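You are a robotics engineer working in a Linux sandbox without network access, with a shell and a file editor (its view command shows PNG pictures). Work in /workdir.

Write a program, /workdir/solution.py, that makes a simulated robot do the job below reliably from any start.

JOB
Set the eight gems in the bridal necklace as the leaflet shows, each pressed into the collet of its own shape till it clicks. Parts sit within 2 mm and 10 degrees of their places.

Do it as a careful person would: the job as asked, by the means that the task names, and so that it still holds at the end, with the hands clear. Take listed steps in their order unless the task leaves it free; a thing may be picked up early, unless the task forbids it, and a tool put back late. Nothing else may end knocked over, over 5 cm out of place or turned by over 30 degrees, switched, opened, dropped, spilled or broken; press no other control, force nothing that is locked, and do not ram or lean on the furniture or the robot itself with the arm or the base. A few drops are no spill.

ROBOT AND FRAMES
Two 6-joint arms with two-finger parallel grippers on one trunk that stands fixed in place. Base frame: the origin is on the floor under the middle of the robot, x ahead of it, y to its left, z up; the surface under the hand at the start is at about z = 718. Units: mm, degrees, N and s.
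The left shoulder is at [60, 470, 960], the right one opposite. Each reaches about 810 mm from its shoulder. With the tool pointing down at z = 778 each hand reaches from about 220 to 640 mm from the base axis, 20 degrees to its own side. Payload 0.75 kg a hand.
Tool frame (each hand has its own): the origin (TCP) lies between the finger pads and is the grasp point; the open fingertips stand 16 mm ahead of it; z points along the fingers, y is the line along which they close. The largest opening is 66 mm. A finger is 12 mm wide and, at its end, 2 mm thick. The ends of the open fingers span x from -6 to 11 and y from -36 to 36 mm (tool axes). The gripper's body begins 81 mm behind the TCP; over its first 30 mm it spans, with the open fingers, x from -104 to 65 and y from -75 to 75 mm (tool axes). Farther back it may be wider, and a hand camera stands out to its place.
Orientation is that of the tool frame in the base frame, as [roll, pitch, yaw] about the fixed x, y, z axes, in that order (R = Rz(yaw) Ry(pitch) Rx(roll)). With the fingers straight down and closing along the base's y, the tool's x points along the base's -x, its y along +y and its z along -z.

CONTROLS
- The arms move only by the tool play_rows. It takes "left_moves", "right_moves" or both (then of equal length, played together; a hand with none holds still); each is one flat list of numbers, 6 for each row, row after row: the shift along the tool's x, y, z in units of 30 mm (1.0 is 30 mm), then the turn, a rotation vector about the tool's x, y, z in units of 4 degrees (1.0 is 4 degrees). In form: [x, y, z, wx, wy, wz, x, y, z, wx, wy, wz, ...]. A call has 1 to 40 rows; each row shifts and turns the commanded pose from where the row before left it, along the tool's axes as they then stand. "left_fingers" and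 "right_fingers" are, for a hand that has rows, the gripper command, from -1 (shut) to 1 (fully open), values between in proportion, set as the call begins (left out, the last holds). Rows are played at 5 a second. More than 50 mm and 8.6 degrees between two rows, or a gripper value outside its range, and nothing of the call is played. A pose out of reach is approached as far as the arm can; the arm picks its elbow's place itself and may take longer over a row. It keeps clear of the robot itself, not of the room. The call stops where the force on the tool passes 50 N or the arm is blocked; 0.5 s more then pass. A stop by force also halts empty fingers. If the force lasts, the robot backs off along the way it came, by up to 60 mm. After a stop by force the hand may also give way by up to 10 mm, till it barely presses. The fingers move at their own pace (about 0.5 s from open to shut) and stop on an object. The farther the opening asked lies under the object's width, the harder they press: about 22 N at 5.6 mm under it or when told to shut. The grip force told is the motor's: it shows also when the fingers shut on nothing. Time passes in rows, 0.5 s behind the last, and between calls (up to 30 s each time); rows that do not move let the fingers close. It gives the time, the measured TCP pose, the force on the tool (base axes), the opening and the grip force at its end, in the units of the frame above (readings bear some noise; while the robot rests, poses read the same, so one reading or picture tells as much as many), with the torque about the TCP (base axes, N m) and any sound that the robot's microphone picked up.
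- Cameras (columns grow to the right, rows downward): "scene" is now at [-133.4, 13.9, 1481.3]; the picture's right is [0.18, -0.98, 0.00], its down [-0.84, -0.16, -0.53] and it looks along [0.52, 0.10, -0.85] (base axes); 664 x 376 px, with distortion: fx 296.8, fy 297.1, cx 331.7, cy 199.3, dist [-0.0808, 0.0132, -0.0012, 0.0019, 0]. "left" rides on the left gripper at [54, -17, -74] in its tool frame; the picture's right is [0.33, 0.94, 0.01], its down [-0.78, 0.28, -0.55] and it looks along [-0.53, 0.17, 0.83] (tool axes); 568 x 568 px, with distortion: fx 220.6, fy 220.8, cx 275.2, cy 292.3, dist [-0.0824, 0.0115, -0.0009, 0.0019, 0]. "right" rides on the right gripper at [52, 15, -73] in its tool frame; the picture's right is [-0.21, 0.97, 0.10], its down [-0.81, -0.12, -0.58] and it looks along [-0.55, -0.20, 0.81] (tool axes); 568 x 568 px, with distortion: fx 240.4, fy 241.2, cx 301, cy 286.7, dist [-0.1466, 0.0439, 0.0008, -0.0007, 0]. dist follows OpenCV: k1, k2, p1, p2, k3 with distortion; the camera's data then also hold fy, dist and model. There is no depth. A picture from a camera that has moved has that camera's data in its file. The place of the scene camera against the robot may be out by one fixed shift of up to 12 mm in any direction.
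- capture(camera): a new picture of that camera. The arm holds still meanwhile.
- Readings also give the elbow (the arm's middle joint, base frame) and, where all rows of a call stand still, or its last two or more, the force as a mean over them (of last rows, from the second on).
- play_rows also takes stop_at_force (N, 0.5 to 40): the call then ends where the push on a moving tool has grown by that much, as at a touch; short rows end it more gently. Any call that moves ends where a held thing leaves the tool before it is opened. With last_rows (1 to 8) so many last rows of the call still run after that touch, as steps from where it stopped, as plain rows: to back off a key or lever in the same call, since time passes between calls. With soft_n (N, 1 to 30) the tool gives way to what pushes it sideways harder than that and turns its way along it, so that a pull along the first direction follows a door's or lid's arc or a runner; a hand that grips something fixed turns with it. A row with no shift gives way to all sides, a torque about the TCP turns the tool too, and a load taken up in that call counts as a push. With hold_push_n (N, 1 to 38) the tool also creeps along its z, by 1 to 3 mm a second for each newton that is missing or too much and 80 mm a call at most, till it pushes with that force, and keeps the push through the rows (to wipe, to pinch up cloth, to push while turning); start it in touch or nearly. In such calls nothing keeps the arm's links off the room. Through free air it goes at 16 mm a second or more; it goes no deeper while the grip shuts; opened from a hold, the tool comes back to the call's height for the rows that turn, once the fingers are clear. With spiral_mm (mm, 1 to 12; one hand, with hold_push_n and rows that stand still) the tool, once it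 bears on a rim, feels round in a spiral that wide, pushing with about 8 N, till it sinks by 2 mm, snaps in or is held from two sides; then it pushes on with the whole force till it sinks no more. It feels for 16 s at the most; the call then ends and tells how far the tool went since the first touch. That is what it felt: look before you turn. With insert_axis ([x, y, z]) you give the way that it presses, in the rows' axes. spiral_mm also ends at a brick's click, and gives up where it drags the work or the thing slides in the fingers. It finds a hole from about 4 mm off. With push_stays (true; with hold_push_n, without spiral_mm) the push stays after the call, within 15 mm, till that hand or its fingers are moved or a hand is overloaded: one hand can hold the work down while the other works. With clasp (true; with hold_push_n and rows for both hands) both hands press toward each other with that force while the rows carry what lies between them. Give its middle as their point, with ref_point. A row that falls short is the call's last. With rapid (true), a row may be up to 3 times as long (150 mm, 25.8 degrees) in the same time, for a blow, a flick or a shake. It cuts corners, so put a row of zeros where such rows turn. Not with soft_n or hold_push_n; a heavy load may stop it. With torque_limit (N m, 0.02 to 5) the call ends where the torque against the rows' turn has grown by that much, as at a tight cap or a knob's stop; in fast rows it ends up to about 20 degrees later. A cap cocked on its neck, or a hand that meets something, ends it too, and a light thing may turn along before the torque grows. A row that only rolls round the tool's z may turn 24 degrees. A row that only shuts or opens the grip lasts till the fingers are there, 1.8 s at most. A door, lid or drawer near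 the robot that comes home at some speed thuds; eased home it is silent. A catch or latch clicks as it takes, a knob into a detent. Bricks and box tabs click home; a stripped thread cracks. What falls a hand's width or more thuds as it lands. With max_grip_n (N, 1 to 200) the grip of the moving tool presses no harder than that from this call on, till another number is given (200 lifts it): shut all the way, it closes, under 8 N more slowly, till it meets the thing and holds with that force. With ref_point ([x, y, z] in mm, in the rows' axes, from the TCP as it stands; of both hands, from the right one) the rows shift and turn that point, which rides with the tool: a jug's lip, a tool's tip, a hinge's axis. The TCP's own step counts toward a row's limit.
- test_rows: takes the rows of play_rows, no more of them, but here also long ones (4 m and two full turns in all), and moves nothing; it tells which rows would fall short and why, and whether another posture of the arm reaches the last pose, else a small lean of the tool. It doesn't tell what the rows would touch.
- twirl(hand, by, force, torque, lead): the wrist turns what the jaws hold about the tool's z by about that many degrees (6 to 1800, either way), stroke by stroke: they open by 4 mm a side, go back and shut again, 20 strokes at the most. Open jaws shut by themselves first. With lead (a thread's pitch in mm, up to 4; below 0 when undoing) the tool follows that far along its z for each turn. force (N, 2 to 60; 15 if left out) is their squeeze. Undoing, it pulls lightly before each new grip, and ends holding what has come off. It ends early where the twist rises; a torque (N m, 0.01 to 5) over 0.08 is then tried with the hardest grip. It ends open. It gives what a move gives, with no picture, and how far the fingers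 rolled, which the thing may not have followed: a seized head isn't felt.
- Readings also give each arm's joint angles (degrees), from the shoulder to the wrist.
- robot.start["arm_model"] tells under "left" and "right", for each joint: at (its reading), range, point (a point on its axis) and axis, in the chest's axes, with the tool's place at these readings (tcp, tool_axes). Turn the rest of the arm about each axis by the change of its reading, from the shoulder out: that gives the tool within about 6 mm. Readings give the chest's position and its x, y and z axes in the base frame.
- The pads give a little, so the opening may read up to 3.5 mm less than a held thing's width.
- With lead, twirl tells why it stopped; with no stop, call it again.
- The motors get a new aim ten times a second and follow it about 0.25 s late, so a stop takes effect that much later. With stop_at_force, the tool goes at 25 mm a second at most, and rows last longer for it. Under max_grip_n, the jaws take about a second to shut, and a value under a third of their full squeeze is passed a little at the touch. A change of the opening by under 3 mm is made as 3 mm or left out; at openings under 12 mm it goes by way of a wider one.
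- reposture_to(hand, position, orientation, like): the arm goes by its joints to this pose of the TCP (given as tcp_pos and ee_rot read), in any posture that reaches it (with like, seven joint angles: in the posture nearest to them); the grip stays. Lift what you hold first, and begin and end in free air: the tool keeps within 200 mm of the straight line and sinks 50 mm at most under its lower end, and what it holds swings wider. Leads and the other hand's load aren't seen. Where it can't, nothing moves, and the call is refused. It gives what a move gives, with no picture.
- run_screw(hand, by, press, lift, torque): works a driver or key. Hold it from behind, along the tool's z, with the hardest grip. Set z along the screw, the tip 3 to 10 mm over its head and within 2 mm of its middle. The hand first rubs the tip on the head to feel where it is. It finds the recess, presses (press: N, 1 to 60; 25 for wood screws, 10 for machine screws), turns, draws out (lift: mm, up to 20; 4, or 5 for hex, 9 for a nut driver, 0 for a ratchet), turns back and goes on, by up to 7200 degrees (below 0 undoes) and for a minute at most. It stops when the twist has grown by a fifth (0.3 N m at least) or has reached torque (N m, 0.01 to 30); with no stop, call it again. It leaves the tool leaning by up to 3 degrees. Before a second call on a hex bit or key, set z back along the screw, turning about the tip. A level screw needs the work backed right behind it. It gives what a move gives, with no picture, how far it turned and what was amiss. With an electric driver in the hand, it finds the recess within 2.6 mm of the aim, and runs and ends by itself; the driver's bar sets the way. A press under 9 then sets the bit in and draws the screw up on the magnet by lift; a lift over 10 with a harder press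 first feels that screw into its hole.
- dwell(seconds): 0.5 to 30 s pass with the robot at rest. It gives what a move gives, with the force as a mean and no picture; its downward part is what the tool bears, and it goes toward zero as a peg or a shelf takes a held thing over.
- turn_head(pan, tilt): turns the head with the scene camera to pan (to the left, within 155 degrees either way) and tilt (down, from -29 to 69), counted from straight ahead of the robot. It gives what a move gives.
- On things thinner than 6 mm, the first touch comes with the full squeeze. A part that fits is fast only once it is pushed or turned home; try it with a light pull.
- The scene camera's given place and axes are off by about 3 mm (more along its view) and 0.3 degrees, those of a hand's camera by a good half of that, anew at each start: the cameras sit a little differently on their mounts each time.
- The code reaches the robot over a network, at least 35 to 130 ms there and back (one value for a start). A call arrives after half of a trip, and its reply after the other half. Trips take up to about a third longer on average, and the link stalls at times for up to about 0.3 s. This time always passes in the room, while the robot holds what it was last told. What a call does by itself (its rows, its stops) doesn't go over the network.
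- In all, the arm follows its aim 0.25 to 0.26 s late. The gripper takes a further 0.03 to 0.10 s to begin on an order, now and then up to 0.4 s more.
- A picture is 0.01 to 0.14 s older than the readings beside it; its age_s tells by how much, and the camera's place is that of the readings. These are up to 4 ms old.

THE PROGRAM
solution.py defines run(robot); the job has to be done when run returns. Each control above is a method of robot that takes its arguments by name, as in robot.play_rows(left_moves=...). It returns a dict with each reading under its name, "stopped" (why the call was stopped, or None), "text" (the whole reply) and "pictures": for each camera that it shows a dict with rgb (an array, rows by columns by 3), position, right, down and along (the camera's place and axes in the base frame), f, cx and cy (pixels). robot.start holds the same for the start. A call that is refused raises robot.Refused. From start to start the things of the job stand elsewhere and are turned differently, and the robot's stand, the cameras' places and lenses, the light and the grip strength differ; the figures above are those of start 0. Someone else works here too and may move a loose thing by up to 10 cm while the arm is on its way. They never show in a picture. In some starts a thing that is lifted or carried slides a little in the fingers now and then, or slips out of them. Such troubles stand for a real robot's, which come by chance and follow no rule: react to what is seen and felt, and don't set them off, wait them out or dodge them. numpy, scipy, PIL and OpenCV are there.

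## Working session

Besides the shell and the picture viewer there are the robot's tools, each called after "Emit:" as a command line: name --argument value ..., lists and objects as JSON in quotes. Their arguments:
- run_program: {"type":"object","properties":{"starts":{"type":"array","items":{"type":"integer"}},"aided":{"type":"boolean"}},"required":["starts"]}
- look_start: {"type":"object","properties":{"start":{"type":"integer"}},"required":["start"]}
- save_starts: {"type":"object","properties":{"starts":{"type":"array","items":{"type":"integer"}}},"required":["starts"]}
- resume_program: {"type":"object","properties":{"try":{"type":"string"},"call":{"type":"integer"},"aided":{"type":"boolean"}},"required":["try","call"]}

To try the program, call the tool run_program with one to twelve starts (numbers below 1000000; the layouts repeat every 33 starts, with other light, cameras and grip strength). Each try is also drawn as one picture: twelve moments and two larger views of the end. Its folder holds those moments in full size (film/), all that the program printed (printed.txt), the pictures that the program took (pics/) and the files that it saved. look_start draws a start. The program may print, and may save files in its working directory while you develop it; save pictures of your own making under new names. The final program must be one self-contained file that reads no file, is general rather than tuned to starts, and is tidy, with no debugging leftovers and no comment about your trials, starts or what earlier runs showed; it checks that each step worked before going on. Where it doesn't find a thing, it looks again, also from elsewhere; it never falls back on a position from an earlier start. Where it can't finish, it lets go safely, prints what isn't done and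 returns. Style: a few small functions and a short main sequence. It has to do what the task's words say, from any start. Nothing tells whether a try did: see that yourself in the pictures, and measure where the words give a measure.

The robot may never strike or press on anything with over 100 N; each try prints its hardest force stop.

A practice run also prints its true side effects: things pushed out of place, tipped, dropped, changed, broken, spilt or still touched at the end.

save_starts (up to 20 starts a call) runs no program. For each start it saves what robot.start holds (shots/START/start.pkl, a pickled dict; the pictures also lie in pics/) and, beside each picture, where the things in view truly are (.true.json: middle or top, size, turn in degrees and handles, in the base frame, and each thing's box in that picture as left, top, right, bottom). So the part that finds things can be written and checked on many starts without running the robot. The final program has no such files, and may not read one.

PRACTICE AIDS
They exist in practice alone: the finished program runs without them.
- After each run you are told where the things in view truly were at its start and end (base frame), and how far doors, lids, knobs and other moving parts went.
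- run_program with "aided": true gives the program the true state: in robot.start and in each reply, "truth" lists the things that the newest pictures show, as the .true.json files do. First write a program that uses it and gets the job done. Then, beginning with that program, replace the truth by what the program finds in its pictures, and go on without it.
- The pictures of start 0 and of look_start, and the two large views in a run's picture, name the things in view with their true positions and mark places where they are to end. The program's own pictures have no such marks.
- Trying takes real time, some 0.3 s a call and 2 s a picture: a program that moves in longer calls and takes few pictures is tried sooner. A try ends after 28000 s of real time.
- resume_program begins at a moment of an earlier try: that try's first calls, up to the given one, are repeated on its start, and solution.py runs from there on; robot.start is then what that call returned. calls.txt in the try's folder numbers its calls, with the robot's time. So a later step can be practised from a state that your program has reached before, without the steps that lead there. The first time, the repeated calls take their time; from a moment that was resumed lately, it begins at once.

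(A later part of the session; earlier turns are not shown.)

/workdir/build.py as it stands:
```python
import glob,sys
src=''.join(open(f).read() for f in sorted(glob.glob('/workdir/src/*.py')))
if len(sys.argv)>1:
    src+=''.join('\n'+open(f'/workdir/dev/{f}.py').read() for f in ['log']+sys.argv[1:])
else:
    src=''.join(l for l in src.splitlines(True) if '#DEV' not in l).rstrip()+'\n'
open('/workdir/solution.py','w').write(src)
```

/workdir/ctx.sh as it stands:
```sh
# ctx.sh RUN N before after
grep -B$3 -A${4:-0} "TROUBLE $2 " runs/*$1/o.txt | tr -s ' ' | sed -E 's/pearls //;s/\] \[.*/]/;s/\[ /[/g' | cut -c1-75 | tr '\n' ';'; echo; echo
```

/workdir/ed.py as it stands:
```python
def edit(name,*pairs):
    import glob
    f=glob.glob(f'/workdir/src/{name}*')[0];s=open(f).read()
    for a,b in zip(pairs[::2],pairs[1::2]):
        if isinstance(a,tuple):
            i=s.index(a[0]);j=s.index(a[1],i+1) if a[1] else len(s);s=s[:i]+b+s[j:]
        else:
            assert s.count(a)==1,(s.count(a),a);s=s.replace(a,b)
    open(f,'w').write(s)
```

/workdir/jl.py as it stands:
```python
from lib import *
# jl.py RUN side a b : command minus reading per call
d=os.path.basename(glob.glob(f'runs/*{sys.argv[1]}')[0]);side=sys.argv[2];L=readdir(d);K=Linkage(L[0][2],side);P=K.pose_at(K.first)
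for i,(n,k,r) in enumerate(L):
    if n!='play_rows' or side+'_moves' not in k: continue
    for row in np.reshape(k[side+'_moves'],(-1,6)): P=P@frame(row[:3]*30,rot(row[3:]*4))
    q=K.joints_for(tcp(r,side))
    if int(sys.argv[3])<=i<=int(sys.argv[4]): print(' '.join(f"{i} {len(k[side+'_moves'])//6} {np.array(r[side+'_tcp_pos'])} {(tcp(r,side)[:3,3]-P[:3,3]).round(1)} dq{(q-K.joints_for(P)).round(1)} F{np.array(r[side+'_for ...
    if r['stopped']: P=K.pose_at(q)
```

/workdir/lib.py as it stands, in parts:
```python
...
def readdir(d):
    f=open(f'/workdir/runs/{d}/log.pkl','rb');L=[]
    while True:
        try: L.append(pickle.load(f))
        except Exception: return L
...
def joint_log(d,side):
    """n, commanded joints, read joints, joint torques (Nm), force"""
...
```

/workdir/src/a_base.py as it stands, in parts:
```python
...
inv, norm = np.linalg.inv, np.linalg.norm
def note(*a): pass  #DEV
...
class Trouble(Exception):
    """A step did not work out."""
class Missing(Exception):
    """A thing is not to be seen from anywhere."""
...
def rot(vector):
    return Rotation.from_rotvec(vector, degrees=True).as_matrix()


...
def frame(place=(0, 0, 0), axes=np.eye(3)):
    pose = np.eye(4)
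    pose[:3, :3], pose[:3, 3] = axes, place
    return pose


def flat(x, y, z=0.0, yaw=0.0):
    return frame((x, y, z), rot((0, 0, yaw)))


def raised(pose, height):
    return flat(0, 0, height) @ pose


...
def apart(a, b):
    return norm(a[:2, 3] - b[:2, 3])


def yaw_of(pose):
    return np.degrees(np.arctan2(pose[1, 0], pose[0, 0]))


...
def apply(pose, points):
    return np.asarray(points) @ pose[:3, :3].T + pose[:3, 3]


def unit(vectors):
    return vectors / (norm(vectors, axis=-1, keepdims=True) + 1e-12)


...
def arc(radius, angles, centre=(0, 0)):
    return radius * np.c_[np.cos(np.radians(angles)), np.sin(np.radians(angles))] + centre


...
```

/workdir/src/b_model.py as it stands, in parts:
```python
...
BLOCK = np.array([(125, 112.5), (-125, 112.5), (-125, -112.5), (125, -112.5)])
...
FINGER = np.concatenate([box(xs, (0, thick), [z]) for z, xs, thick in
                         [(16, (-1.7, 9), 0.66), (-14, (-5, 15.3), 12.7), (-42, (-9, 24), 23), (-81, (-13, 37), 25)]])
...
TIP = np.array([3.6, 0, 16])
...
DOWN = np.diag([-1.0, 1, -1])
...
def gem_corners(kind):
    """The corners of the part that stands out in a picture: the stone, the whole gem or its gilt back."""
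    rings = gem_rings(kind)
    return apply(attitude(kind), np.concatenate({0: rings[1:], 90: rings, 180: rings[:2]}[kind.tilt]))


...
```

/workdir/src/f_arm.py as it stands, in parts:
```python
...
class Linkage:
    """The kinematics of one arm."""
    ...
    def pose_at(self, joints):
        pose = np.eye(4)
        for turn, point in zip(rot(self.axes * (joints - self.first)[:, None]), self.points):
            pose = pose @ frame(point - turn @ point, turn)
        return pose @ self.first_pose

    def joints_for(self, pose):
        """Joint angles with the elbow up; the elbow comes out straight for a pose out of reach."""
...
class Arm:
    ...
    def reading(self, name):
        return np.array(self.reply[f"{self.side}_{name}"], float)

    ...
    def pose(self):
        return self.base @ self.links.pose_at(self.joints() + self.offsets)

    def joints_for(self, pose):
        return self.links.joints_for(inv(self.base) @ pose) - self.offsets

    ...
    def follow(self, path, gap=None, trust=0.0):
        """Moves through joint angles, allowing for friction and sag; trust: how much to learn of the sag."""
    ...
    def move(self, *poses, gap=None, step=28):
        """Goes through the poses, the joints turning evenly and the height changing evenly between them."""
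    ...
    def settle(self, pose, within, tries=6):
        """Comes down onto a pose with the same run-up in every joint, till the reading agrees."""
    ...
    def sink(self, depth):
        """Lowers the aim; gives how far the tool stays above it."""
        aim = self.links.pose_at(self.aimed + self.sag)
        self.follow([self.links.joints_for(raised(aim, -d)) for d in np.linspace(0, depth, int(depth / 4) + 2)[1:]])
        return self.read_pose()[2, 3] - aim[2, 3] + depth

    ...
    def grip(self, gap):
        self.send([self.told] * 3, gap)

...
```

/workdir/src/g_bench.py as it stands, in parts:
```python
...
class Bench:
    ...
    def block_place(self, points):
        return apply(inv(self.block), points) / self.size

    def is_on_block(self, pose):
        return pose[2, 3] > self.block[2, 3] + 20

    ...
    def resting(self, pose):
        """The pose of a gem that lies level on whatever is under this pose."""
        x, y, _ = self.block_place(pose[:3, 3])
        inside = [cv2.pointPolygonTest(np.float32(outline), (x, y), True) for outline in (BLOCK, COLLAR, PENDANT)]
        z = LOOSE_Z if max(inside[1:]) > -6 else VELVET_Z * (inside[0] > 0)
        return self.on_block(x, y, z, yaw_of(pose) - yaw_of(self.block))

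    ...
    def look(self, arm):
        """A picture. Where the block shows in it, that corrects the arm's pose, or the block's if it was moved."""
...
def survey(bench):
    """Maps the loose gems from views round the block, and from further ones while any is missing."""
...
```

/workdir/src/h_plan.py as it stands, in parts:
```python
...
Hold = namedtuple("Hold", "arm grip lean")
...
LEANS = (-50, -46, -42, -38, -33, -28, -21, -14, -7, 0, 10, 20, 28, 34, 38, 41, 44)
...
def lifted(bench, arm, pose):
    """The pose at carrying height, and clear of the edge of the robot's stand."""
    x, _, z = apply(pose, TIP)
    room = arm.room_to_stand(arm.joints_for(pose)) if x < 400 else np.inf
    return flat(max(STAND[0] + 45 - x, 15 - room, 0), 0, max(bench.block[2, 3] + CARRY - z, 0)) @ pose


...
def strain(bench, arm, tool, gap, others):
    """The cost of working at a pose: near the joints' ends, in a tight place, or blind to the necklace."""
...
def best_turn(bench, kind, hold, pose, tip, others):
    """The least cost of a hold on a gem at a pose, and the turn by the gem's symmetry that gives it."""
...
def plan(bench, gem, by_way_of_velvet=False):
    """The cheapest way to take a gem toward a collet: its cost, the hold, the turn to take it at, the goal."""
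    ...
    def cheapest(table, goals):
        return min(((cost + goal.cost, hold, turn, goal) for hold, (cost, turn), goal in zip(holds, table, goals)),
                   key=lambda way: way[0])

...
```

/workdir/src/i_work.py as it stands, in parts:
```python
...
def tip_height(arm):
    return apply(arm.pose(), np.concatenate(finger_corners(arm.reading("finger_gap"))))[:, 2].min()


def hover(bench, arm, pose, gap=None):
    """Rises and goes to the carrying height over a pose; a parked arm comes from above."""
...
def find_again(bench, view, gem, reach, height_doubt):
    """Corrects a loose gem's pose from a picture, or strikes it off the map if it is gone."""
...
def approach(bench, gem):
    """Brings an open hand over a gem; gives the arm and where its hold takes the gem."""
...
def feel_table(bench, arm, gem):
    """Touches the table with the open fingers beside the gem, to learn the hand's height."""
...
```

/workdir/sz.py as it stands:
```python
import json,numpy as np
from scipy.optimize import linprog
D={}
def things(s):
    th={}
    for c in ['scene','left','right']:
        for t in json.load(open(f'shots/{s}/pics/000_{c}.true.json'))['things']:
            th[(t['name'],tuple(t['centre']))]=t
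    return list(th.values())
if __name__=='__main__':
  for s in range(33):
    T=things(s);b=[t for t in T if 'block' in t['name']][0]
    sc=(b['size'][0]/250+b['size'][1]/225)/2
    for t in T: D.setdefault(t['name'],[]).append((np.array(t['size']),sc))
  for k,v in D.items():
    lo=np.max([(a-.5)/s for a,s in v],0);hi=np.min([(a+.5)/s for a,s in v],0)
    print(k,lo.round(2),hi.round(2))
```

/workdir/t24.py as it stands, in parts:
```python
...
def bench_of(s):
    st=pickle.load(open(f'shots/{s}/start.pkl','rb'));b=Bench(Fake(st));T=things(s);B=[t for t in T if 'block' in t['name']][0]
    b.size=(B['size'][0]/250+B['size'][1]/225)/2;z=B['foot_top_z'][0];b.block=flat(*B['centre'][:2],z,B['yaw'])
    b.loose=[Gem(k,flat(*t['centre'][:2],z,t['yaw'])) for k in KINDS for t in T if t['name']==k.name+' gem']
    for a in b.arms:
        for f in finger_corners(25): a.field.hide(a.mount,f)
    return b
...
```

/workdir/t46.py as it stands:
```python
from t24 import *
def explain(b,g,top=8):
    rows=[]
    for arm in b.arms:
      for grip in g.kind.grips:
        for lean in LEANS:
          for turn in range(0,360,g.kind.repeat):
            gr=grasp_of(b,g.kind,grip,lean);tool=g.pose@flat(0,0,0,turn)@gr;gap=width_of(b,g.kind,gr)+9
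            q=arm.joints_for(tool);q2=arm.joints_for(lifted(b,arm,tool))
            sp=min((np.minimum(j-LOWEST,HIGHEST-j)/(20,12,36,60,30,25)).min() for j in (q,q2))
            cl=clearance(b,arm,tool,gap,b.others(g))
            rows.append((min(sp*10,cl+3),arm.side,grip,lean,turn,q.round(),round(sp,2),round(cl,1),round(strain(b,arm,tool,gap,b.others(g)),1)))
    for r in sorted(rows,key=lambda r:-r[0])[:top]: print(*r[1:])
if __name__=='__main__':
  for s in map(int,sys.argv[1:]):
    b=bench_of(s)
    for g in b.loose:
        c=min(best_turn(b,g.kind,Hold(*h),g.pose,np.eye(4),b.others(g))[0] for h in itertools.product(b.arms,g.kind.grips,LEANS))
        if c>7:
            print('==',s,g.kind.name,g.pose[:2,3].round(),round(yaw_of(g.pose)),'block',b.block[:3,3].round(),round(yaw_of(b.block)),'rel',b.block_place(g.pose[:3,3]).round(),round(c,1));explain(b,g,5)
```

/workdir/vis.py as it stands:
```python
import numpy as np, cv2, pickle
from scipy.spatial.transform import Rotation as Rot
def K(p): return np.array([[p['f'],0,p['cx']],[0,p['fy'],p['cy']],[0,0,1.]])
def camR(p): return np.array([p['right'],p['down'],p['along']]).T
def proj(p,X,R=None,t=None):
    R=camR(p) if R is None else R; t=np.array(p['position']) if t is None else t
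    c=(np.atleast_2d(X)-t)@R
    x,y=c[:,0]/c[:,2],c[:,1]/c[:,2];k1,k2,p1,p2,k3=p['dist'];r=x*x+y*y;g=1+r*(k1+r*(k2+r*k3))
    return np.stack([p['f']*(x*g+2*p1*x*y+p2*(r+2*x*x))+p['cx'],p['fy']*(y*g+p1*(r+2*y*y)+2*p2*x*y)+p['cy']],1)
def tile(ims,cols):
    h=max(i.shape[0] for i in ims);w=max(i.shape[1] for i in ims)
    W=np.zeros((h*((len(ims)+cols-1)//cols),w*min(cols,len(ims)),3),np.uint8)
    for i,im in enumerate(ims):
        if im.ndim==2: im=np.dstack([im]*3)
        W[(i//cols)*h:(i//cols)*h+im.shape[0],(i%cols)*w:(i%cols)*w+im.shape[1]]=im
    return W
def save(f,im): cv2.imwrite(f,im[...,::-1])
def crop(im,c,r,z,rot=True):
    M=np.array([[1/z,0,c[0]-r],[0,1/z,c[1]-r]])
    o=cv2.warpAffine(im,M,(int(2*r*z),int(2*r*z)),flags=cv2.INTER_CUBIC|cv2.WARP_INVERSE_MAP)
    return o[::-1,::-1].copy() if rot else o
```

```bash
cd /workdir && export OMP_NUM_THREADS=1; cp -r src old/src_023; python - <<'E'
from ed import edit
edit('h_','''    cost, pressing = 0, np.array([0, 4, 0, 0, 0, 0]) * bench.is_on_block(tool @ frame(TIP))
    there = arm.joints_for(tool)
    for joints in (there + pressing, arm.joints_for(lifted(bench, arm, tool))):''',
'''    cost, there, over_block = 0, arm.joints_for(tool), bench.is_on_block(tool @ frame(TIP))
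    pressing = there + (0, 4 if over_block else 1, 0, 0, 0, 0)
    for joints in (pressing, arm.joints_for(lifted(bench, arm, tool))):''',
'''    if bench.is_on_block(tool @ frame(TIP)):
        shown =''','''    if over_block:
        shown =''',
'REGRIP_COST = 3\n','REGRIP_COST, HARD_TO_TAKE = 3, 9\n',
'''    return cheapest(taking, goals)

''','''    return cheapest(taking, goals)


def can_slide(bench, gem, shift):
    """Whether the way over the table is clear of the block and the other gems."""
    way = np.linspace(gem.pose, shift @ gem.pose, 9)
    rooms = [(abs(bench.block_place(way[:, :3, 3])[:, :2]) - BLOCK[0]).max(1)]
    rooms += [np.array([apart(pose, other.pose) - 15 for pose in way]) for other in bench.others(gem)]
    return all(room.min() >= min(room[0], 22) for room in rooms)


def plan_slide(bench, gem):
    """For a gem that is hard to take: an arm, its pose on the gem's top and a shift that makes it easier."""
    def taking(pose):
        holds = itertools.product(bench.arms, gem.kind.grips, LEANS)
        return min(best_turn(bench, gem.kind, Hold(*hold), pose, np.eye(4), others)[0] for hold in holds)

    def touching(arm, touch, pose):
        return strain(bench, arm, pose @ touch, 0, others) / 2

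    others = bench.others(gem)
    best = taking(gem.pose), None
    if best[0] < HARD_TO_TAKE or bench.is_on_block(gem.pose):
        return None
    top = np.r_[gem.kind.waist, gem_corners(gem.kind)[:, 2].max()] * bench.size
    touches = [(arm, flat(*top, yaw) @ frame(axes=rot((0, lean, 0)) @ DOWN) @ frame((4 * np.sign(lean), 0, 0) - TIP))
               for arm in bench.arms for yaw in range(0, 360, 15) for lean in LEANS]
    touches = sorted(touches, key=lambda way: touching(*way, gem.pose))[:10]
    for distance, heading in itertools.product((30, 60, 90), range(0, 360, 30)):
        shift = flat(*arc(distance, [heading + yaw_of(bench.block)])[0])
        if can_slide(bench, gem, shift):
            onward = taking(shift @ gem.pose) + distance / 60
            for way in touches:
                cost = onward + max(touching(*way, pose) for pose in np.linspace(gem.pose, shift @ gem.pose, 4))
                best = min(best, (cost, (*way, shift)), key=lambda option: option[0])
    note("  slide", round(taking(gem.pose), 1), round(best[0], 1), best[1] and (best[1][0].side, best[1][2][:2, 3]))  #DEV
    return best[1]

''')
edit('f_','''    def touch_down(self, distance):''','''    def stroke(self, shift):
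        """Shifts the aim slowly, so that the tool keeps resting on what it touches."""
        aim = self.links.pose_at(self.aimed + self.sag)
        way = [self.joints_for(pose) for pose in np.linspace(self.pose(), shift @ self.pose(), 20)]
        self.follow(way - way[0] + self.links.joints_for(aim))

    def touch_down(self, distance):''')
edit('f_','''        aim = self.links.pose_at(self.aimed + self.sag)
        way = [''','''        way = [''','self.follow(way - way[0] + self.links.joints_for(aim))','self.follow(way - way[0] + self.aimed + self.sag)')
edit('i_',('def feel_table','def pick'),'''def feel_height(bench, arm, gem, height):
    """Touches the table beside the gem or its top, to learn the hand's height; then sees the gem exactly."""
    arm.settle(raised(gem.pose @ gem.grasp, 10), 2, tries=2)
    arm.touch_down(tip_height(arm) - height)
    error = height - tip_height(arm)
    note("    touch", round(error, 1), arm.reading("force"))  #DEV
    if abs(error) > 7:
        raise Trouble("the fingers did not come down where they should")
    arm.base = raised(arm.base, error - 0.4)
    find_again(bench, arm.look(), gem, 6, 0.3)


def slide(bench, gem, arm, touch, shift):
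    """Draws a gem over the table with the shut fingertips on its top."""
    gem.grasp = touch
    hover(bench, arm, gem.pose @ touch, 0)
    find_again(bench, bench.look(arm), gem, 24, 2)
    feel_height(bench, arm, gem, apply(gem.pose @ touch, FINGER)[:, 2].min())
    arm.settle(raised(gem.pose @ touch, 3), (1, 1, 2))
    arm.sink(9)
    arm.stroke(shift)
    gem.pose = bench.resting(arm.pose() @ inv(touch))
    arm.move(raised(arm.pose(), 6), raised(arm.pose(), 30), step=8)
    find_again(bench, bench.look(arm), gem, 24, 2)


''','feel_table(bench, arm, gem)\n','feel_height(bench, arm, gem, gem.pose[2, 3])\n',
'''    arm, goal = approach(bench, gem)
''','''    way = plan_slide(bench, gem)
    if way:
        slide(bench, gem, *way)
    arm, goal = approach(bench, gem)
''')
E
cat > t49.py <<'E'
from t24 import *
import lib
lib.note=lambda *a:print(*a)
for s in map(int,sys.argv[1:]):
    b=bench_of(s)
    for g in b.loose:
        t=time.time();w=plan_slide(b,g)
        if time.time()-t>1.5: print(s,g.kind.name,g.pose[:2,3],f'{time.time()-t:.0f}s',w and w[0].joints_for(g.pose@w[1]).round())
E
(python t49.py $(seq 0 16) > o1.txt & python t49.py $(seq 17 32) > o2.txt; wait); cat o1.txt o2.txt
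```

```text
  slide 17.5 6.8 ('left', array([-14.08,  88.89]))
4 round [631.  46.] 8s [ 35.  67.  47.  13.  25. -18.]
  slide inf 15.3 ('right', array([ 12.47, -58.69]))
10 square [661. -94.] 2s [32. 66. 49. -0. 23.  0.]
  slide inf 4.4 ('left', array([-7.84, 89.66]))
14 drop [596.  38.] 2s [ 35.  65.  52.  25.  29. -38.]
```

```bash
cd /workdir && export OMP_NUM_THREADS=1; cat > t50.py <<'E'
from t46 import *
import lib
lib.note=lambda *a:print(*a)
b=bench_of(10);g=min(b.loose,key=lambda g:norm(g.pose[:2,3]-(661,-94)))
for i in range(3):
    w=plan_slide(b,g)
    if not w: break
    g.pose=w[2]@g.pose;print(g.pose[:2,3],b.block_place(g.pose[:3,3]));explain(b,g,3);print(plan(b,g)[0])
print([ (t['name'],t['centre']) for t in things(10) if 'gem' not in t['name']])
E
python t50.py
```

```text
  slide inf 15.3 ('right', array([ 12.47, -58.69]))
[ 673.47 -152.69] [132.59 142.13   0.  ]
right 0 -42 270 [ 33.  67.  49. -40.  33.  59.] 0.24 0.3 9.1
right 45 -38 270 [ 23.  67.  47.  27.  33. -43.] 0.25 -1.0 11.2
right 0 38 90 [  33.   68.   47.  -32.   36. -128.] 0.17 0.2 9.6
13.284734641279229
  slide 11.2 11.2 None
[('necklace setting block', [496.0, -46.0, 738.0])]
```

```bash
cd /workdir && export OMP_NUM_THREADS=1; python - <<'E'
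from ed import edit
edit('h_','''    rooms = [(abs(bench.block_place(way[:, :3, 3])[:, :2]) - BLOCK[0]).max(1)]''',
'''    rooms = [norm(np.maximum(abs(bench.block_place(way[:, :3, 3])[:, :2]) - BLOCK[0], 0), axis=1)]''',
'min(room[0], 22)','min(room[0], 20)','range(0, 360, 30)):\n        shift','range(0, 360, 15)):\n        shift')
edit('i_','''    if way:
        slide(bench, gem, *way)
''','''    if way:
        return slide(bench, gem, *way)
''')
E
python t50.py; python build.py none
```

```text
  slide inf 11.5 ('right', array([ 18.71, -88.03]))
[ 679.71 -182.03] [160.75 142.13   0.  ]
right 45 -46 270 [ 19.  63.  59.  54.  25. -72.] 0.54 7.1 3.2
right 45 44 90 [ 19.  63.  59.  50.  25. 112.] 0.54 4.4 3.7
right 45 -50 270 [ 19.  63.  62.  70.  23. -87.] 0.5 6.4 4.8
9.852306528119051
[('necklace setting block', [496.0, -46.0, 738.0])]
```

Emit:
run_program --starts '[4,142,113,146]' --aided true

```text
start 4: the program ran to its end; ended at 1380 s after 633 calls; force stops 0; side effects: none; picture: runs/024_start4/film.png
truly, at the start (base frame, mm): oval gem middle [294.0, 245.0, 729.0], turned 151.0 degrees; drop gem middle [443.0, 213.0, 729.0], turned -98.0 degrees; round gem middle [562.0, 256.0, 729.0], turned 32.0 degrees; round gem middle [631.0, 46.0, 729.0], turned 107.0 degrees; square gem middle [498.0, -225.0, 729.0], turned -47.0 degrees; square gem middle [575.0, 179.0, 729.0], turned 31.0 degrees; small round gem middle [530.0, -141.0, 729.0], turned 88.0 degrees; necklace setting block middle [451.0, 64.0, 739.0], turned -81.0 degrees; scrap tray middle [449.0, 525.0, 737.0], turned -121.0 degrees
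truly, at the end (base frame, mm): oval gem middle [419.0, 60.0, 757.0], turned 99.0 degrees; drop gem middle [375.0, 53.0, 757.0], turned -80.0 degrees; round gem middle [637.0, 41.0, 729.0], turned 106.0 degrees; square gem middle [498.0, -225.0, 729.0], turned -47.0 degrees; square gem middle [575.0, 179.0, 729.0], turned 31.0 degrees; small round gem middle [530.0, -141.0, 729.0], turned 88.0 degrees; scrap tray middle [449.0, 525.0, 737.0], turned -121.0 degrees; necklace setting block middle [449.0, 64.0, 739.0], turned -81.0 degrees
Stopped: a round gem could not be set. Not set: round, square, square, small round, small round

start 142: the program ran to its end; ended at 2103 s after 1040 calls; force stops 0; side effects: none; picture: runs/024_start142/film.png
truly, at the start (base frame, mm): oval gem middle [476.0, 176.0, 728.0], turned -148.0 degrees; drop gem middle [536.0, 184.0, 728.0], turned 180.0 degrees; round gem middle [376.0, -198.0, 728.0], turned -11.0 degrees; round gem middle [434.0, -335.0, 728.0], turned 81.0 degrees; square gem middle [331.0, 94.0, 728.0], turned 33.0 degrees; square gem middle [661.0, -95.0, 728.0], turned -178.0 degrees; small round gem middle [659.0, -211.0, 728.0], turned 54.0 degrees; small round gem middle [522.0, -249.0, 728.0], turned 17.0 degrees; necklace setting block middle [496.0, -46.0, 738.0], turned -78.0 degrees
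truly, at the end (base frame, mm): oval gem middle [463.0, -50.0, 758.0], turned 102.0 degrees; drop gem middle [416.0, -59.0, 758.0], turned -78.0 degrees; round gem middle [465.0, -7.0, 758.0], turned -76.0 degrees; round gem middle [481.0, -88.0, 758.0], turned 73.0 degrees; square gem middle [484.0, 26.0, 758.0], turned -78.0 degrees; small round gem middle [522.0, -249.0, 728.0], turned 17.0 degrees; scrap tray middle [425.0, 465.0, 734.0], turned -64.0 degrees; stained dial middle [344.0, 678.0, 760.0], turned -78.0 degrees; onyx clock case middle [337.0, 677.0, 755.0], turned -78.0 degrees
Stopped: a square gem could not be set. Not set: square, small round, small round

start 113: the program ran to its end; ended at 1117 s after 518 calls; force stops 0; side effects: none; picture: runs/024_start113/film.png
truly, at the start (base frame, mm): oval gem middle [450.0, 295.0, 719.0], turned -30.0 degrees; drop gem middle [595.0, 38.0, 719.0], turned -160.0 degrees; round gem middle [606.0, -163.0, 719.0], turned -76.0 degrees; round gem middle [608.0, -58.0, 719.0], turned -74.0 degrees; square gem middle [413.0, -220.0, 719.0], turned -158.0 degrees; square gem middle [376.0, 191.0, 719.0], turned 131.0 degrees; small round gem middle [570.0, -238.0, 719.0], turned 76.0 degrees; small round gem middle [475.0, 191.0, 719.0], turned 65.0 degrees; necklace setting block middle [451.0, -39.0, 729.0], turned -85.0 degrees; leaflet middle [770.0, -117.0, 844.0], turned -82.0 degrees
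truly, at the end (base frame, mm): oval gem middle [419.0, -42.0, 748.0], turned 95.0 degrees; drop gem middle [589.0, 84.0, 719.0], turned -160.0 degrees; round gem middle [606.0, -163.0, 719.0], turned -76.0 degrees; round gem middle [608.0, -58.0, 719.0], turned -74.0 degrees; square gem middle [413.0, -220.0, 719.0], turned -158.0 degrees; square gem middle [376.0, 191.0, 719.0], turned 131.0 degrees; scrap tray middle [436.0, 473.0, 725.0], turned -65.0 degrees; knurled dome nut middle [322.0, 715.0, 779.0], turned -51.0 degrees; minute hand middle [337.0, 728.0, 768.0], turned -51.0 degrees; hour hand middle [331.0, 722.0, 759.0], turned -51.0 degrees; knurled ring nut middle [322.0, 715.0, 750.0], turned -51.0 degrees; stained dial middle [322.0, 715.0, 751.0], turned -51.0 degrees; onyx clock case middle [317.0, 711.0, 745.0], turned -51.0 degrees
Stopped: a drop gem could not be set. Not set: drop, round, round, square, square, small round, small round

start 146: the program ran to its end; ended at 2544 s after 1159 calls; force stops 0; side effects: none; picture: runs/024_start146/film.png
truly, at the start (base frame, mm): oval gem middle [450.0, 295.0, 719.0], turned -30.0 degrees; drop gem middle [595.0, 38.0, 719.0], turned -160.0 degrees; round gem middle [606.0, -163.0, 719.0], turned -76.0 degrees; square gem middle [413.0, -220.0, 719.0], turned -158.0 degrees; square gem middle [376.0, 191.0, 719.0], turned 131.0 degrees; small round gem middle [570.0, -238.0, 719.0], turned 76.0 degrees; small round gem middle [475.0, 191.0, 719.0], turned 65.0 degrees; necklace setting block middle [451.0, -39.0, 729.0], turned -85.0 degrees
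truly, at the end (base frame, mm): oval gem middle [419.0, -42.0, 748.0], turned 93.0 degrees; drop gem middle [372.0, -46.0, 748.0], turned -85.0 degrees; round gem middle [433.0, -82.0, 748.0], turned -54.0 degrees; round gem middle [615.0, -53.0, 719.0], turned -75.0 degrees; square gem middle [413.0, -220.0, 719.0], turned -158.0 degrees; square gem middle [376.0, 191.0, 719.0], turned 131.0 degrees; scrap tray middle [436.0, 473.0, 725.0], turned -65.0 degrees; stained dial middle [322.0, 715.0, 751.0], turned -51.0 degrees; onyx clock case middle [317.0, 711.0, 745.0], turned -51.0 degrees
Stopped: a round gem could not be set. Not set: round, square, square, small round, small round
```

```bash
cd /workdir && for r in 4 142 113 146; do echo == $r; grep -A22 -m1 "slide" runs/024_start$r/o.txt | grep -vE "gem |MAP" | tr -s ' ' | sed -E 's/pearls //;s/\] \[.*/]/;s/\[ /[/g' | cut -c1-70 | head -12 | tr '\n' ';'; echo; grep TROUBLE runs/024_start$r/o.txt | cut -d' ' -f3- | sort | uniq -c; done
```

```text
== 4
 slide 12.7 6.8 ('left', array([8.44, 89.6 ])); look 187 left 0.00 ag 0.00 False [0. 0. 0.]; found 187 0.83 0.59 [1.25 -5.7 -1.23] -7.4;TROUBLE 187 a pose is out of the left arm's reach; look 189 left 0.00 ag 0.00 False [0. 0. 0.];EXAM 189 round 0 0.95 [0.95]; slide 14.6 7.4 ('left', array([-24.46, 17.37])); look 191 left 0.00 ag 0.00 False [0. 0. 0.]; found 191 0.98 0.70 [2.84 -1.34 -1.49] 1.1; settle [-0.26 1.32 -1.89]; settle [0.64 -1.17 0.69]; touch -1.9 [-11.2 10.7 8. ];
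      1 a pose is out of the left arm's reach
      1 the drop gem does not go into its collet
     11 the round gem is not where it was
== 142
 slide inf 13.0 ('right', array([26.67, -53.75])); look 352 right 0.00 ag 0.00 False [0. 0. 0.]; found 352 0.86 0.87 [5.67 6.33 -2.06] -0.3; settle [-1.55 2.83 -3.85]; settle [-1.1 1.62 -3. ]; touch -1.6 [-4.1 -3.1 4. ]; found 356 0.59 0.00 [-5.6 -2.27 -0.1 ] 0.7; look 359 left 0.70 ag 0.98 True [-2.7 -5.2 -0.5]; look 361 left 0.06 ag 0.00 False [0. 0. 0.]; look 363 left 0.96 ag 0.95 True [-0.8 -5.1 -0.5]; look 365 left 0.46 ag 0.97 True [0.8 -6.1 -1.6]; look 368 right 0.54 ag 0.99 True [0.1 -2.5 -1.1];
      4 the right arm stopped: something is in its way
      3 the round gem does not go into its collet
     12 the square gem is not where it was
== 113
 slide 14.9 3.7 ('left', array([-7.74, 89.67])); look 73 left 0.31 ag 0.92 True [-3.4 1.9 0.4]; found 73 0.42 0.00 [-1.75 -1.99 -0. ] -2.8; look 75 left 0.78 ag 0.99 True [-1.6 -0.9 -0.6]; look 77 left 0.06 ag 0.00 False [0. 0. 0.]; look 79 left 0.93 ag 0.91 True [0.1 -0.1 -1.1]; look 81 left 0.43 ag 0.83 True [2.4 -0.5 -1. ]; look 84 right 0.44 ag 1.00 True [-2.4 -0.2 -0.5]; look 86 right 0.11 ag 0.00 False [0. 0. 0.]; look 88 right 0.96 ag 1.00 True [0.2 0.6 -0.7]; look 90 right 0.67 ag 0.91 True [2.4 0.2 -0.3];
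     15 the drop gem is not where it was
== 146
 slide 15.5 3.8 ('left', array([-6.83, 89.74])); look 100 left 0.50 ag 0.94 True [-3.2 1.4 -0.5]; found 100 0.98 0.00 [-1.55 -2.67 0. ] -0.3; settle [-2.16 -1.82 -0.05]; settle [-0.13 -1.61 -0.77]; touch -0.3 [-7.1 4.3 4.7]; found 104 1.00 0.00 [0.28 0.11 -0. ] -0.1; settle [-0.78 -0.24 -0.36]; look 109 left 0.48 ag 0.93 True [-0.1 -1.4 1. ]; found 109 0.06 0.00 [6.41 -2.19 -0. ] -6.0; look 111 left 0.59 ag 0.98 True [-0.4 -0.7 -0. ]; look 113 left 0.13 ag 0.00 False [0. 0. 0.];
      1 the drop gem is not where it was
      1 the oval gem is not where it was
     16 the round gem is not where it was
```

```bash
cd /workdir && grep -A3 -m2 "touch -1.9" runs/024_start4/o.txt | cut -c1-80; cat pv.py; python pv.py 024_start4:191,195 024_start142:352,356 024_start146:104,109
```

```text
    touch -1.9 [-11.2  10.7   8. ]
    found 195 0.69 0.00 [-2.42  0.64 -0.06] -7.9
      settle [ 1.21  0.42 -0.14]
      settle [0.75 0.51 1.26]
--
    touch -1.9 [-13.4   8.1   7.5]
    found 562 0.53 0.00 [-2.89  5.72 -0.06] -9.5
TROUBLE 562 the round gem is not where it was
    look 564 left pearls 0.43 ag 1.00 True [-0.3  0.3 -0.2] [ 0.2 -0.  -0. ]
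from lib import *
# pv.py RUN:n,n-m ... : whole pictures
ims=[]
if os.path.exists('pics/m1.png'): os.remove('pics/m1.png')
for arg in sys.argv[1:]:
    run,ns=arg.split(':');N=[];L=readdir(os.path.basename(glob.glob(f'runs/*{run}')[0]))
    for a in ns.split(','): N+=range(int(a.split('-')[0]),int(a.split('-')[-1])+1)
    for i,(n,k,r) in enumerate(L):
        if n=='capture' and i in N:
            im=np.array(r['pictures'][k['camera']]['rgb'])[::-1,::-1].copy();ims.append(label(im,f'{run} {i}'))
s=1 if len(ims)<=2 else .75 if len(ims)<=6 else .55
save('pics/m1.png',tile([cv2.resize(i,None,fx=s,fy=s,interpolation=cv2.INTER_AREA) for i in ims],2 if len(ims)<=2 else 3 if len(ims)<=6 else 4))
```

View /workdir/pics/m1.png

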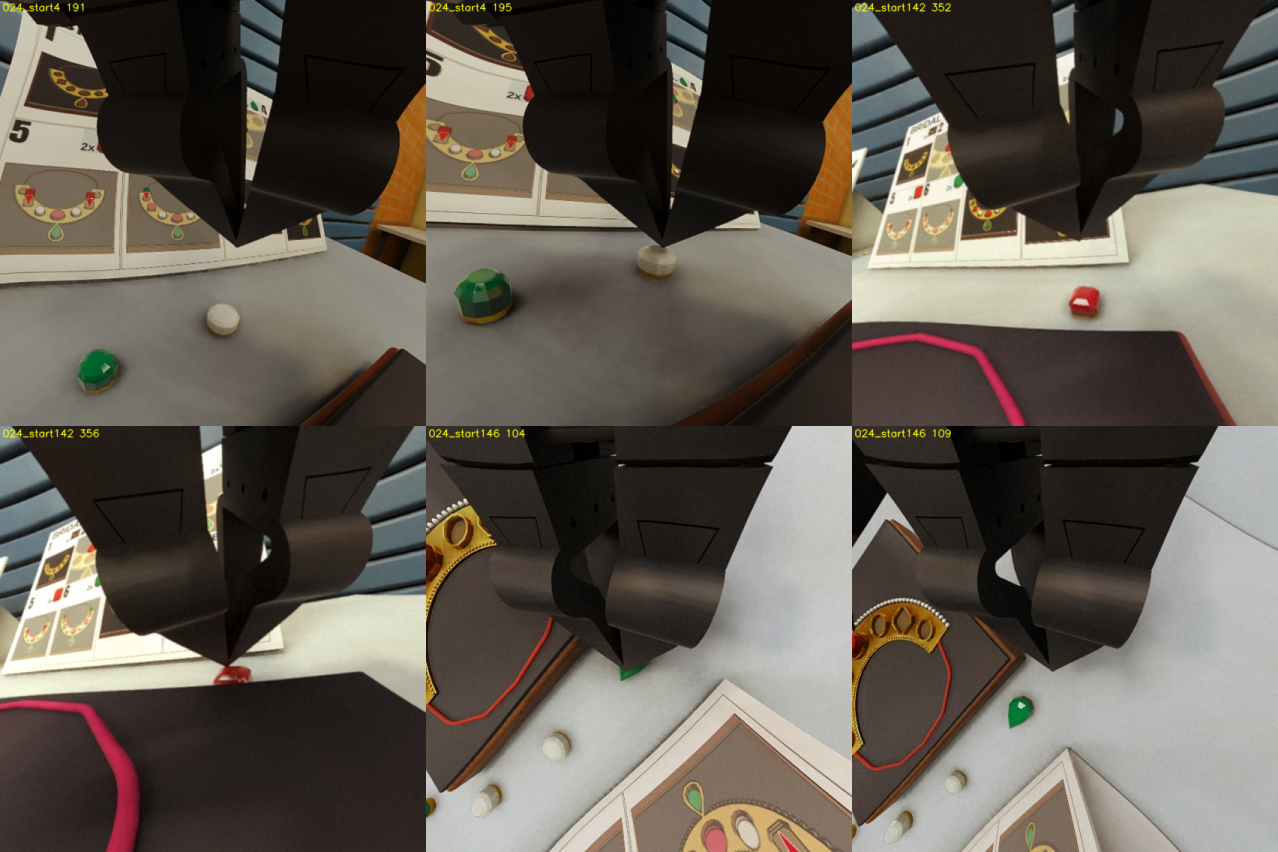

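```bash
cd /workdir && cat > t51.py <<'E'
from lib import *
for d in sys.argv[1:]:
  L=readdir(d);print(d)
  for side in('left','right'):
    K=Linkage(L[0][2],side);J={j[0]:j for j in joint_log(d,side)};c=0
    for i in J:
        if len(L[i][1][side+'_moves'])==120 and i-2 in J and len(L[i-1][1].get(side+'_moves',[]))==18:
            c+=1
            if c>3: break
            for j in (i-2,i-1,i):
                _,qc,q,tau,F=J[j];print(' ',j,'cmd',K.pose_at(qc)[:3,3].round(1),'read-cmd',(K.pose_at(q)-K.pose_at(qc))[:3,3].round(1),'read',K.pose_at(q)[:3,3].round(1),F)
            tr=[[t['centre'][:2] for t in r['truth'] if 'gem' in t['name'] and norm(t['centre'][:2]-K.pose_at(J[i-1][2])[:2,3])<70] for r in ([r for n,k,r in L[:i] if n=='capture'][-1],[r for n,k,r in L[i:] if n=='capture'][0])];print('  gem',tr)
E
python t51.py 024_start4 024_start146
```

```text
024_start4
  198 cmd [618.9  35.8 759.8] read-cmd [1.9 2.8 1.8] read [620.8  38.6 761.6] [-16.   13.    5.7]
  199 cmd [618.8  35.9 750.8] read-cmd [2.6 2.1 5.7] read [621.5  38.  756.5] [-13.3  11.    8.2]
  200 cmd [596.4  51.1 771.7] read-cmd [ -0.8   5.7 -17.4] read [595.6  56.8 754.3] [ 13.6 -12.1  -9.1]
  gem [[[633.0, 44.0]], [[633.0, 44.0]]]
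  211 cmd [621.   35.5 758.1] read-cmd [1.8 3.1 1.7] read [622.9  38.6 759.8] [-8.9  6.4  4.1]
  212 cmd [621.   35.6 749. ] read-cmd [3.5 1.9 6.6] read [624.5  37.4 755.7] [-13.7  10.3   7.9]
  213 cmd [599.6  51.4 770. ] read-cmd [ -1.2   5.1 -17.5] read [598.4  56.5 752.6] [ 15.4 -11.6  -8.1]
  gem [[[635.0, 42.0]], [[635.0, 42.0]]]
  225 cmd [623.5  32.1 760.1] read-cmd [ 2.1  4.9 -0.8] read [625.6  37.  759.3] [-12.5   8.8   4.6]
  226 cmd [623.5  32.1 751. ] read-cmd [3.3 3.7 4.6] read [626.8  35.8 755.7] [-12.5   8.5   8. ]
  227 cmd [639.8 124.9 770.4] read-cmd [ -3.9   2.5 -17.8] read [635.9 127.4 752.6] [ 8.2 -3.7 -8.9]
  gem [[[637.0, 40.0]], [[638.0, 41.0]]]
024_start146
  105 cmd [590.6  48.2 745.9] read-cmd [-0.1  1.   0.1] read [590.4  49.1 746. ] [-12.9   8.7   5.1]
  106 cmd [590.6  48.3 736.9] read-cmd [ 2.2 -0.8  6. ] read [592.8  47.4 742.9] [-12.1   8.2   7.2]
  107 cmd [586.8 142.3 754.1] read-cmd [ -6.1  -2.6 -14.7] read [580.7 139.8 739.4] [13.2 -6.4 -7.3]
  gem [[[596.0, 38.0]], [[593.0, 60.0]]]
  156 cmd [594.4  67.  749.5] read-cmd [-0.3  0.3 -0.2] read [594.1  67.3 749.3] [-11.2   8.3   4.5]
  157 cmd [594.5  67.1 740.6] read-cmd [ 1.7 -1.9  5.9] read [596.2  65.1 746.5] [-11.9   7.    7.3]
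  158 cmd [593.5 130.2 758.4] read-cmd [ -4.5  -2.3 -16.4] read [588.9 127.8 742. ] [13.2 -6.6 -8.9]
  gem [[[595.0, 59.0]], [[591.0, 106.0]]]
```

```bash
cd /workdir && cat > dev/exp10.py <<'E'
def truth_near(arm, p):
    arm.look(); T = [t for t in arm.robot.last['truth'] if 'gem' in t['name']]
    t = min(T, key=lambda t: norm(t['centre'][:2] - p[:2, 3])); return np.array(t['centre'][:2]), t['tilt']
def advance(bench, kind):
    xy = min([(631, 46), (661, -95), (595, 38)], key=lambda p: min(norm(g.pose[:2, 3] - p) for g in bench.loose)) if bench.loose or not survey(bench) else 0
    gem = min(bench.loose, key=lambda g: norm(g.pose[:2, 3] - xy))
    arm, touch, shift = plan_slide(bench, gem); d = unit(shift[:2, 3]) * 30
    for extra, sign in ((12, 1), (6, 1), (12, -1), (18, 1), (6, -1), (0, 1)):
        try:
            gem.grasp = touch
            hover(bench, arm, gem.pose @ touch, 40)
            find_again(bench, bench.look(arm), gem, 40, 2); a, _ = truth_near(arm, gem.pose)
            arm.move(raised(gem.pose @ touch, 12), step=15)
            find_again(bench, bench.look(arm), gem, 10, 1)
            arm.grip(0)
            arm.settle(raised(gem.pose @ touch, 5), (1, 1, 2), 3)
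            arm.touch_down(5); z = arm.pose()[2, 3]; arm.look()
            arm.stroke(flat(*(sign * d * .1), -extra)); f = arm.reading('force'); z1 = arm.pose()[2, 3]
            arm.stroke(flat(*(sign * d * .9))); arm.look()
            gem.pose = bench.resting(arm.pose() @ inv(touch)); z2 = arm.pose()[2, 3]
            arm.move(raised(arm.pose(), 6), raised(arm.pose(), 30), step=8); arm.grip(40)
            b, tilt = truth_near(arm, gem.pose)
            print(arm.robot.n, extra, (sign * d).round(), 'moved', b - a, tilt, 'dz', round(z1 - z, 1), round(z2 - z, 1), f)
        except Trouble as e: print(e)
    raise Missing('done')
E
python build.py exp10
```

```text
(no output)
```

Emit:
run_program --starts '[4,142]' --aided true

```text
start 4: the program ran to its end; ended at 252 s after 141 calls; force stops 0; side effects: none; picture: runs/025_start4/film.png
truly, at the start (base frame, mm): oval gem middle [294.0, 245.0, 729.0], turned 151.0 degrees; drop gem middle [443.0, 213.0, 729.0], turned -98.0 degrees; round gem middle [562.0, 256.0, 729.0], turned 32.0 degrees; round gem middle [631.0, 46.0, 729.0], turned 107.0 degrees; square gem middle [498.0, -225.0, 729.0], turned -47.0 degrees; square gem middle [575.0, 179.0, 729.0], turned 31.0 degrees; small round gem middle [530.0, -141.0, 729.0], turned 88.0 degrees; necklace setting block middle [451.0, 64.0, 739.0], turned -81.0 degrees; scrap tray middle [449.0, 525.0, 737.0], turned -121.0 degrees
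truly, at the end (base frame, mm): oval gem middle [294.0, 245.0, 729.0], turned 151.0 degrees; round gem middle [656.0, 68.0, 729.0], turned 108.0 degrees; square gem middle [498.0, -225.0, 729.0], turned -47.0 degrees; square gem middle [575.0, 179.0, 729.0], turned 31.0 degrees; small round gem middle [601.0, 109.0, 729.0], turned 160.0 degrees; scrap tray middle [449.0, 525.0, 737.0], turned -121.0 degrees; necklace setting block middle [451.0, 64.0, 739.0], turned -81.0 degrees
60 12 [ 3. 30.] moved [ 1. 21.] 0 dz -0.4 -0.1 [-2.6  1.1 11.9]
76 6 [ 3. 30.] moved [ 3. 25.] 0 dz -0.3 0.1 [ 3.7 -3.5  7.7]
91 12 [ -3. -30.] moved [  9. -19.] 0 dz -0.7 -0.4 [-11.3   5.9  12.8]
108 18 [ 3. 30.] moved [ 5. 13.] 0 dz -0.7 -0.4 [-10.8   5.4  15.7]
123 6 [ -3. -30.] moved [  7. -21.] 0 dz -0.0 -0.0 [-13.5   8.7  10.6]
140 0 [ 3. 30.] moved [0. 3.] 0 dz 0.2 -0.8 [ 20.8 -13.   -7.4]
Stopped: done. Not set: oval, drop, round, round, square, square, small round, small round

start 142: the program ran to its end; ended at 222 s after 128 calls; force stops 0; side effects: none; picture: runs/025_start142/film.png
truly, at the start (base frame, mm): oval gem middle [476.0, 176.0, 728.0], turned -148.0 degrees; drop gem middle [536.0, 184.0, 728.0], turned 180.0 degrees; round gem middle [376.0, -198.0, 728.0], turned -11.0 degrees; round gem middle [434.0, -335.0, 728.0], turned 81.0 degrees; square gem middle [331.0, 94.0, 728.0], turned 33.0 degrees; square gem middle [661.0, -95.0, 728.0], turned -178.0 degrees; small round gem middle [659.0, -211.0, 728.0], turned 54.0 degrees; small round gem middle [522.0, -249.0, 728.0], turned 17.0 degrees; necklace setting block middle [496.0, -46.0, 738.0], turned -78.0 degrees
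truly, at the end (base frame, mm): oval gem middle [476.0, 176.0, 728.0], turned -148.0 degrees; drop gem middle [536.0, 184.0, 728.0], turned 180.0 degrees; round gem middle [376.0, -198.0, 728.0], turned -11.0 degrees; round gem middle [434.0, -335.0, 728.0], turned 81.0 degrees; square gem middle [331.0, 94.0, 728.0], turned 33.0 degrees; small round gem middle [522.0, -249.0, 728.0], turned 17.0 degrees; scrap tray middle [425.0, 465.0, 734.0], turned -64.0 degrees; stained dial middle [344.0, 678.0, 760.0], turned -78.0 degrees; onyx clock case middle [337.0, 677.0, 755.0], turned -78.0 degrees
57 12 [  6. -29.] moved [  7. -19.] 0 dz -0.5 -0.3 [-12.5  -6.9  10.1]
74 6 [  6. -29.] moved [  3. -22.] 0 dz -0.5 -0.2 [6.6 4.2 8.4]
92 12 [-6. 29.] moved [ 6. 15.] 0 dz -0.4 -0.2 [-11.7  -6.4  11.1]
110 18 [  6. -29.] moved [  5. -11.] 0 dz -0.7 -0.3 [10.4  6.7  9.7]
a pose is out of the right arm's reach
the right arm stopped: it fell short
Stopped: done. Not set: oval, drop, round, round, square, square, small round, small round
```

```bash
cd /workdir && grep "TROUBLE" runs/024_start142/o.txt | grep -E "way|collet" | cut -c1-50; n=$(grep -m1 "in its way" runs/024_start142/o.txt | cut -d' ' -f2); ./ctx.sh 024_start142 $n 6; python jl.py 024_start142 right $((n-4)) $n; grep -E " down " runs/024_start142/o.txt | tr -s ' ' | cut -c1-50 | tr '\n' ';'; grep -E "slide" runs/024_start146/o.txt | head -5
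```

```text
TROUBLE 182 the round gem does not go into its col
TROUBLE 222 the round gem does not go into its col
TROUBLE 310 the round gem does not go into its col
TROUBLE 542 the right arm stopped: something is in
TROUBLE 590 the right arm stopped: something is in
TROUBLE 713 the right arm stopped: something is in
TROUBLE 1039 the right arm stopped: something is i
 look 539 right 0.81 ag 0.93 True [1.3 -0.2 -2.6]; look 541 right 0.39 ag 0.51 False [0. 0. 0.]; gem small round 0 [525. -253. 724.]; gem small round 0 [659. -216. 724.]; gem square 0 [661. -95. 724.]; MAP 541 [('sm', 0, 525, -253), ('sm', 0, 659, -216), ('sq', 0, 661, -95)];TROUBLE 542 the right arm stopped: something is in its way;

538 9 [402.6 -277.4 927.4] [6.7 2.6 -6.5] dq[-0.3 2.2 -1.7 0.3 0.3 -0.5] F[10. 5. -0.] g40.0 [ 28.  11. 102.   3.  67.  33.]
540 5 [297.5 -280.7 928.4] [4.7 1. -2.4] dq[-0.4 1.2 -0.8 0. -0.1 -0.5] F[6. 6. 0.] g40.0 
542 19 [660.3 -100. 789.1] [1.4 3.7 -2.5] dq[0.2 1.7 -3.3 -2.3 1.7 2.9] F[-14. -6. 5.] g45.0 
 down 66 ov l 27.6 [-0.6 -0.3 2.2] 0 False; down 109 dr l 26 [-0.6 1. 0.4] 0 False; down 133 dr r 27.6 [-0.2 -0.6 2.3] 0 False; down 168 ro r 27.6 [0.5 0. 4.4] 0 False; down 180 ro r 26 [-1. -0. 2.4] 0 False; down 209 ro r 27.6 [0.6 0.5 3.7] 0 False; down 220 ro r 26 [ 0.1 -0.2 1.9] 0 False; down 244 ro r 27.6 [0.7 0.3 1.6] 0 False; down 279 ro r 27.6 [0.8 1. 4.6] 0 False; down 294 ro r 27.6 [-0.6 0.4 4.6] 0 False; down 308 ro r 26 [-1.1 0.8 0.2] 0 False; down 340 ro r 27.6 [ 0.1 -0.7 1.4] 0 False; down 402 sq l 27.6 [-0.5 0. 2.2] 0 False;  slide 15.5 3.8 ('left', array([-6.83, 89.74]))
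  slide 14.3 3.0 ('left', array([-4.56, 59.83]))
  slide 11.2 4.9 ('right', array([  6.83, -89.74]))
  slide 9.3 4.9 ('right', array([  6.83, -89.74]))
  slide 9.5 5.2 ('right', array([  6.83, -89.74]))
```

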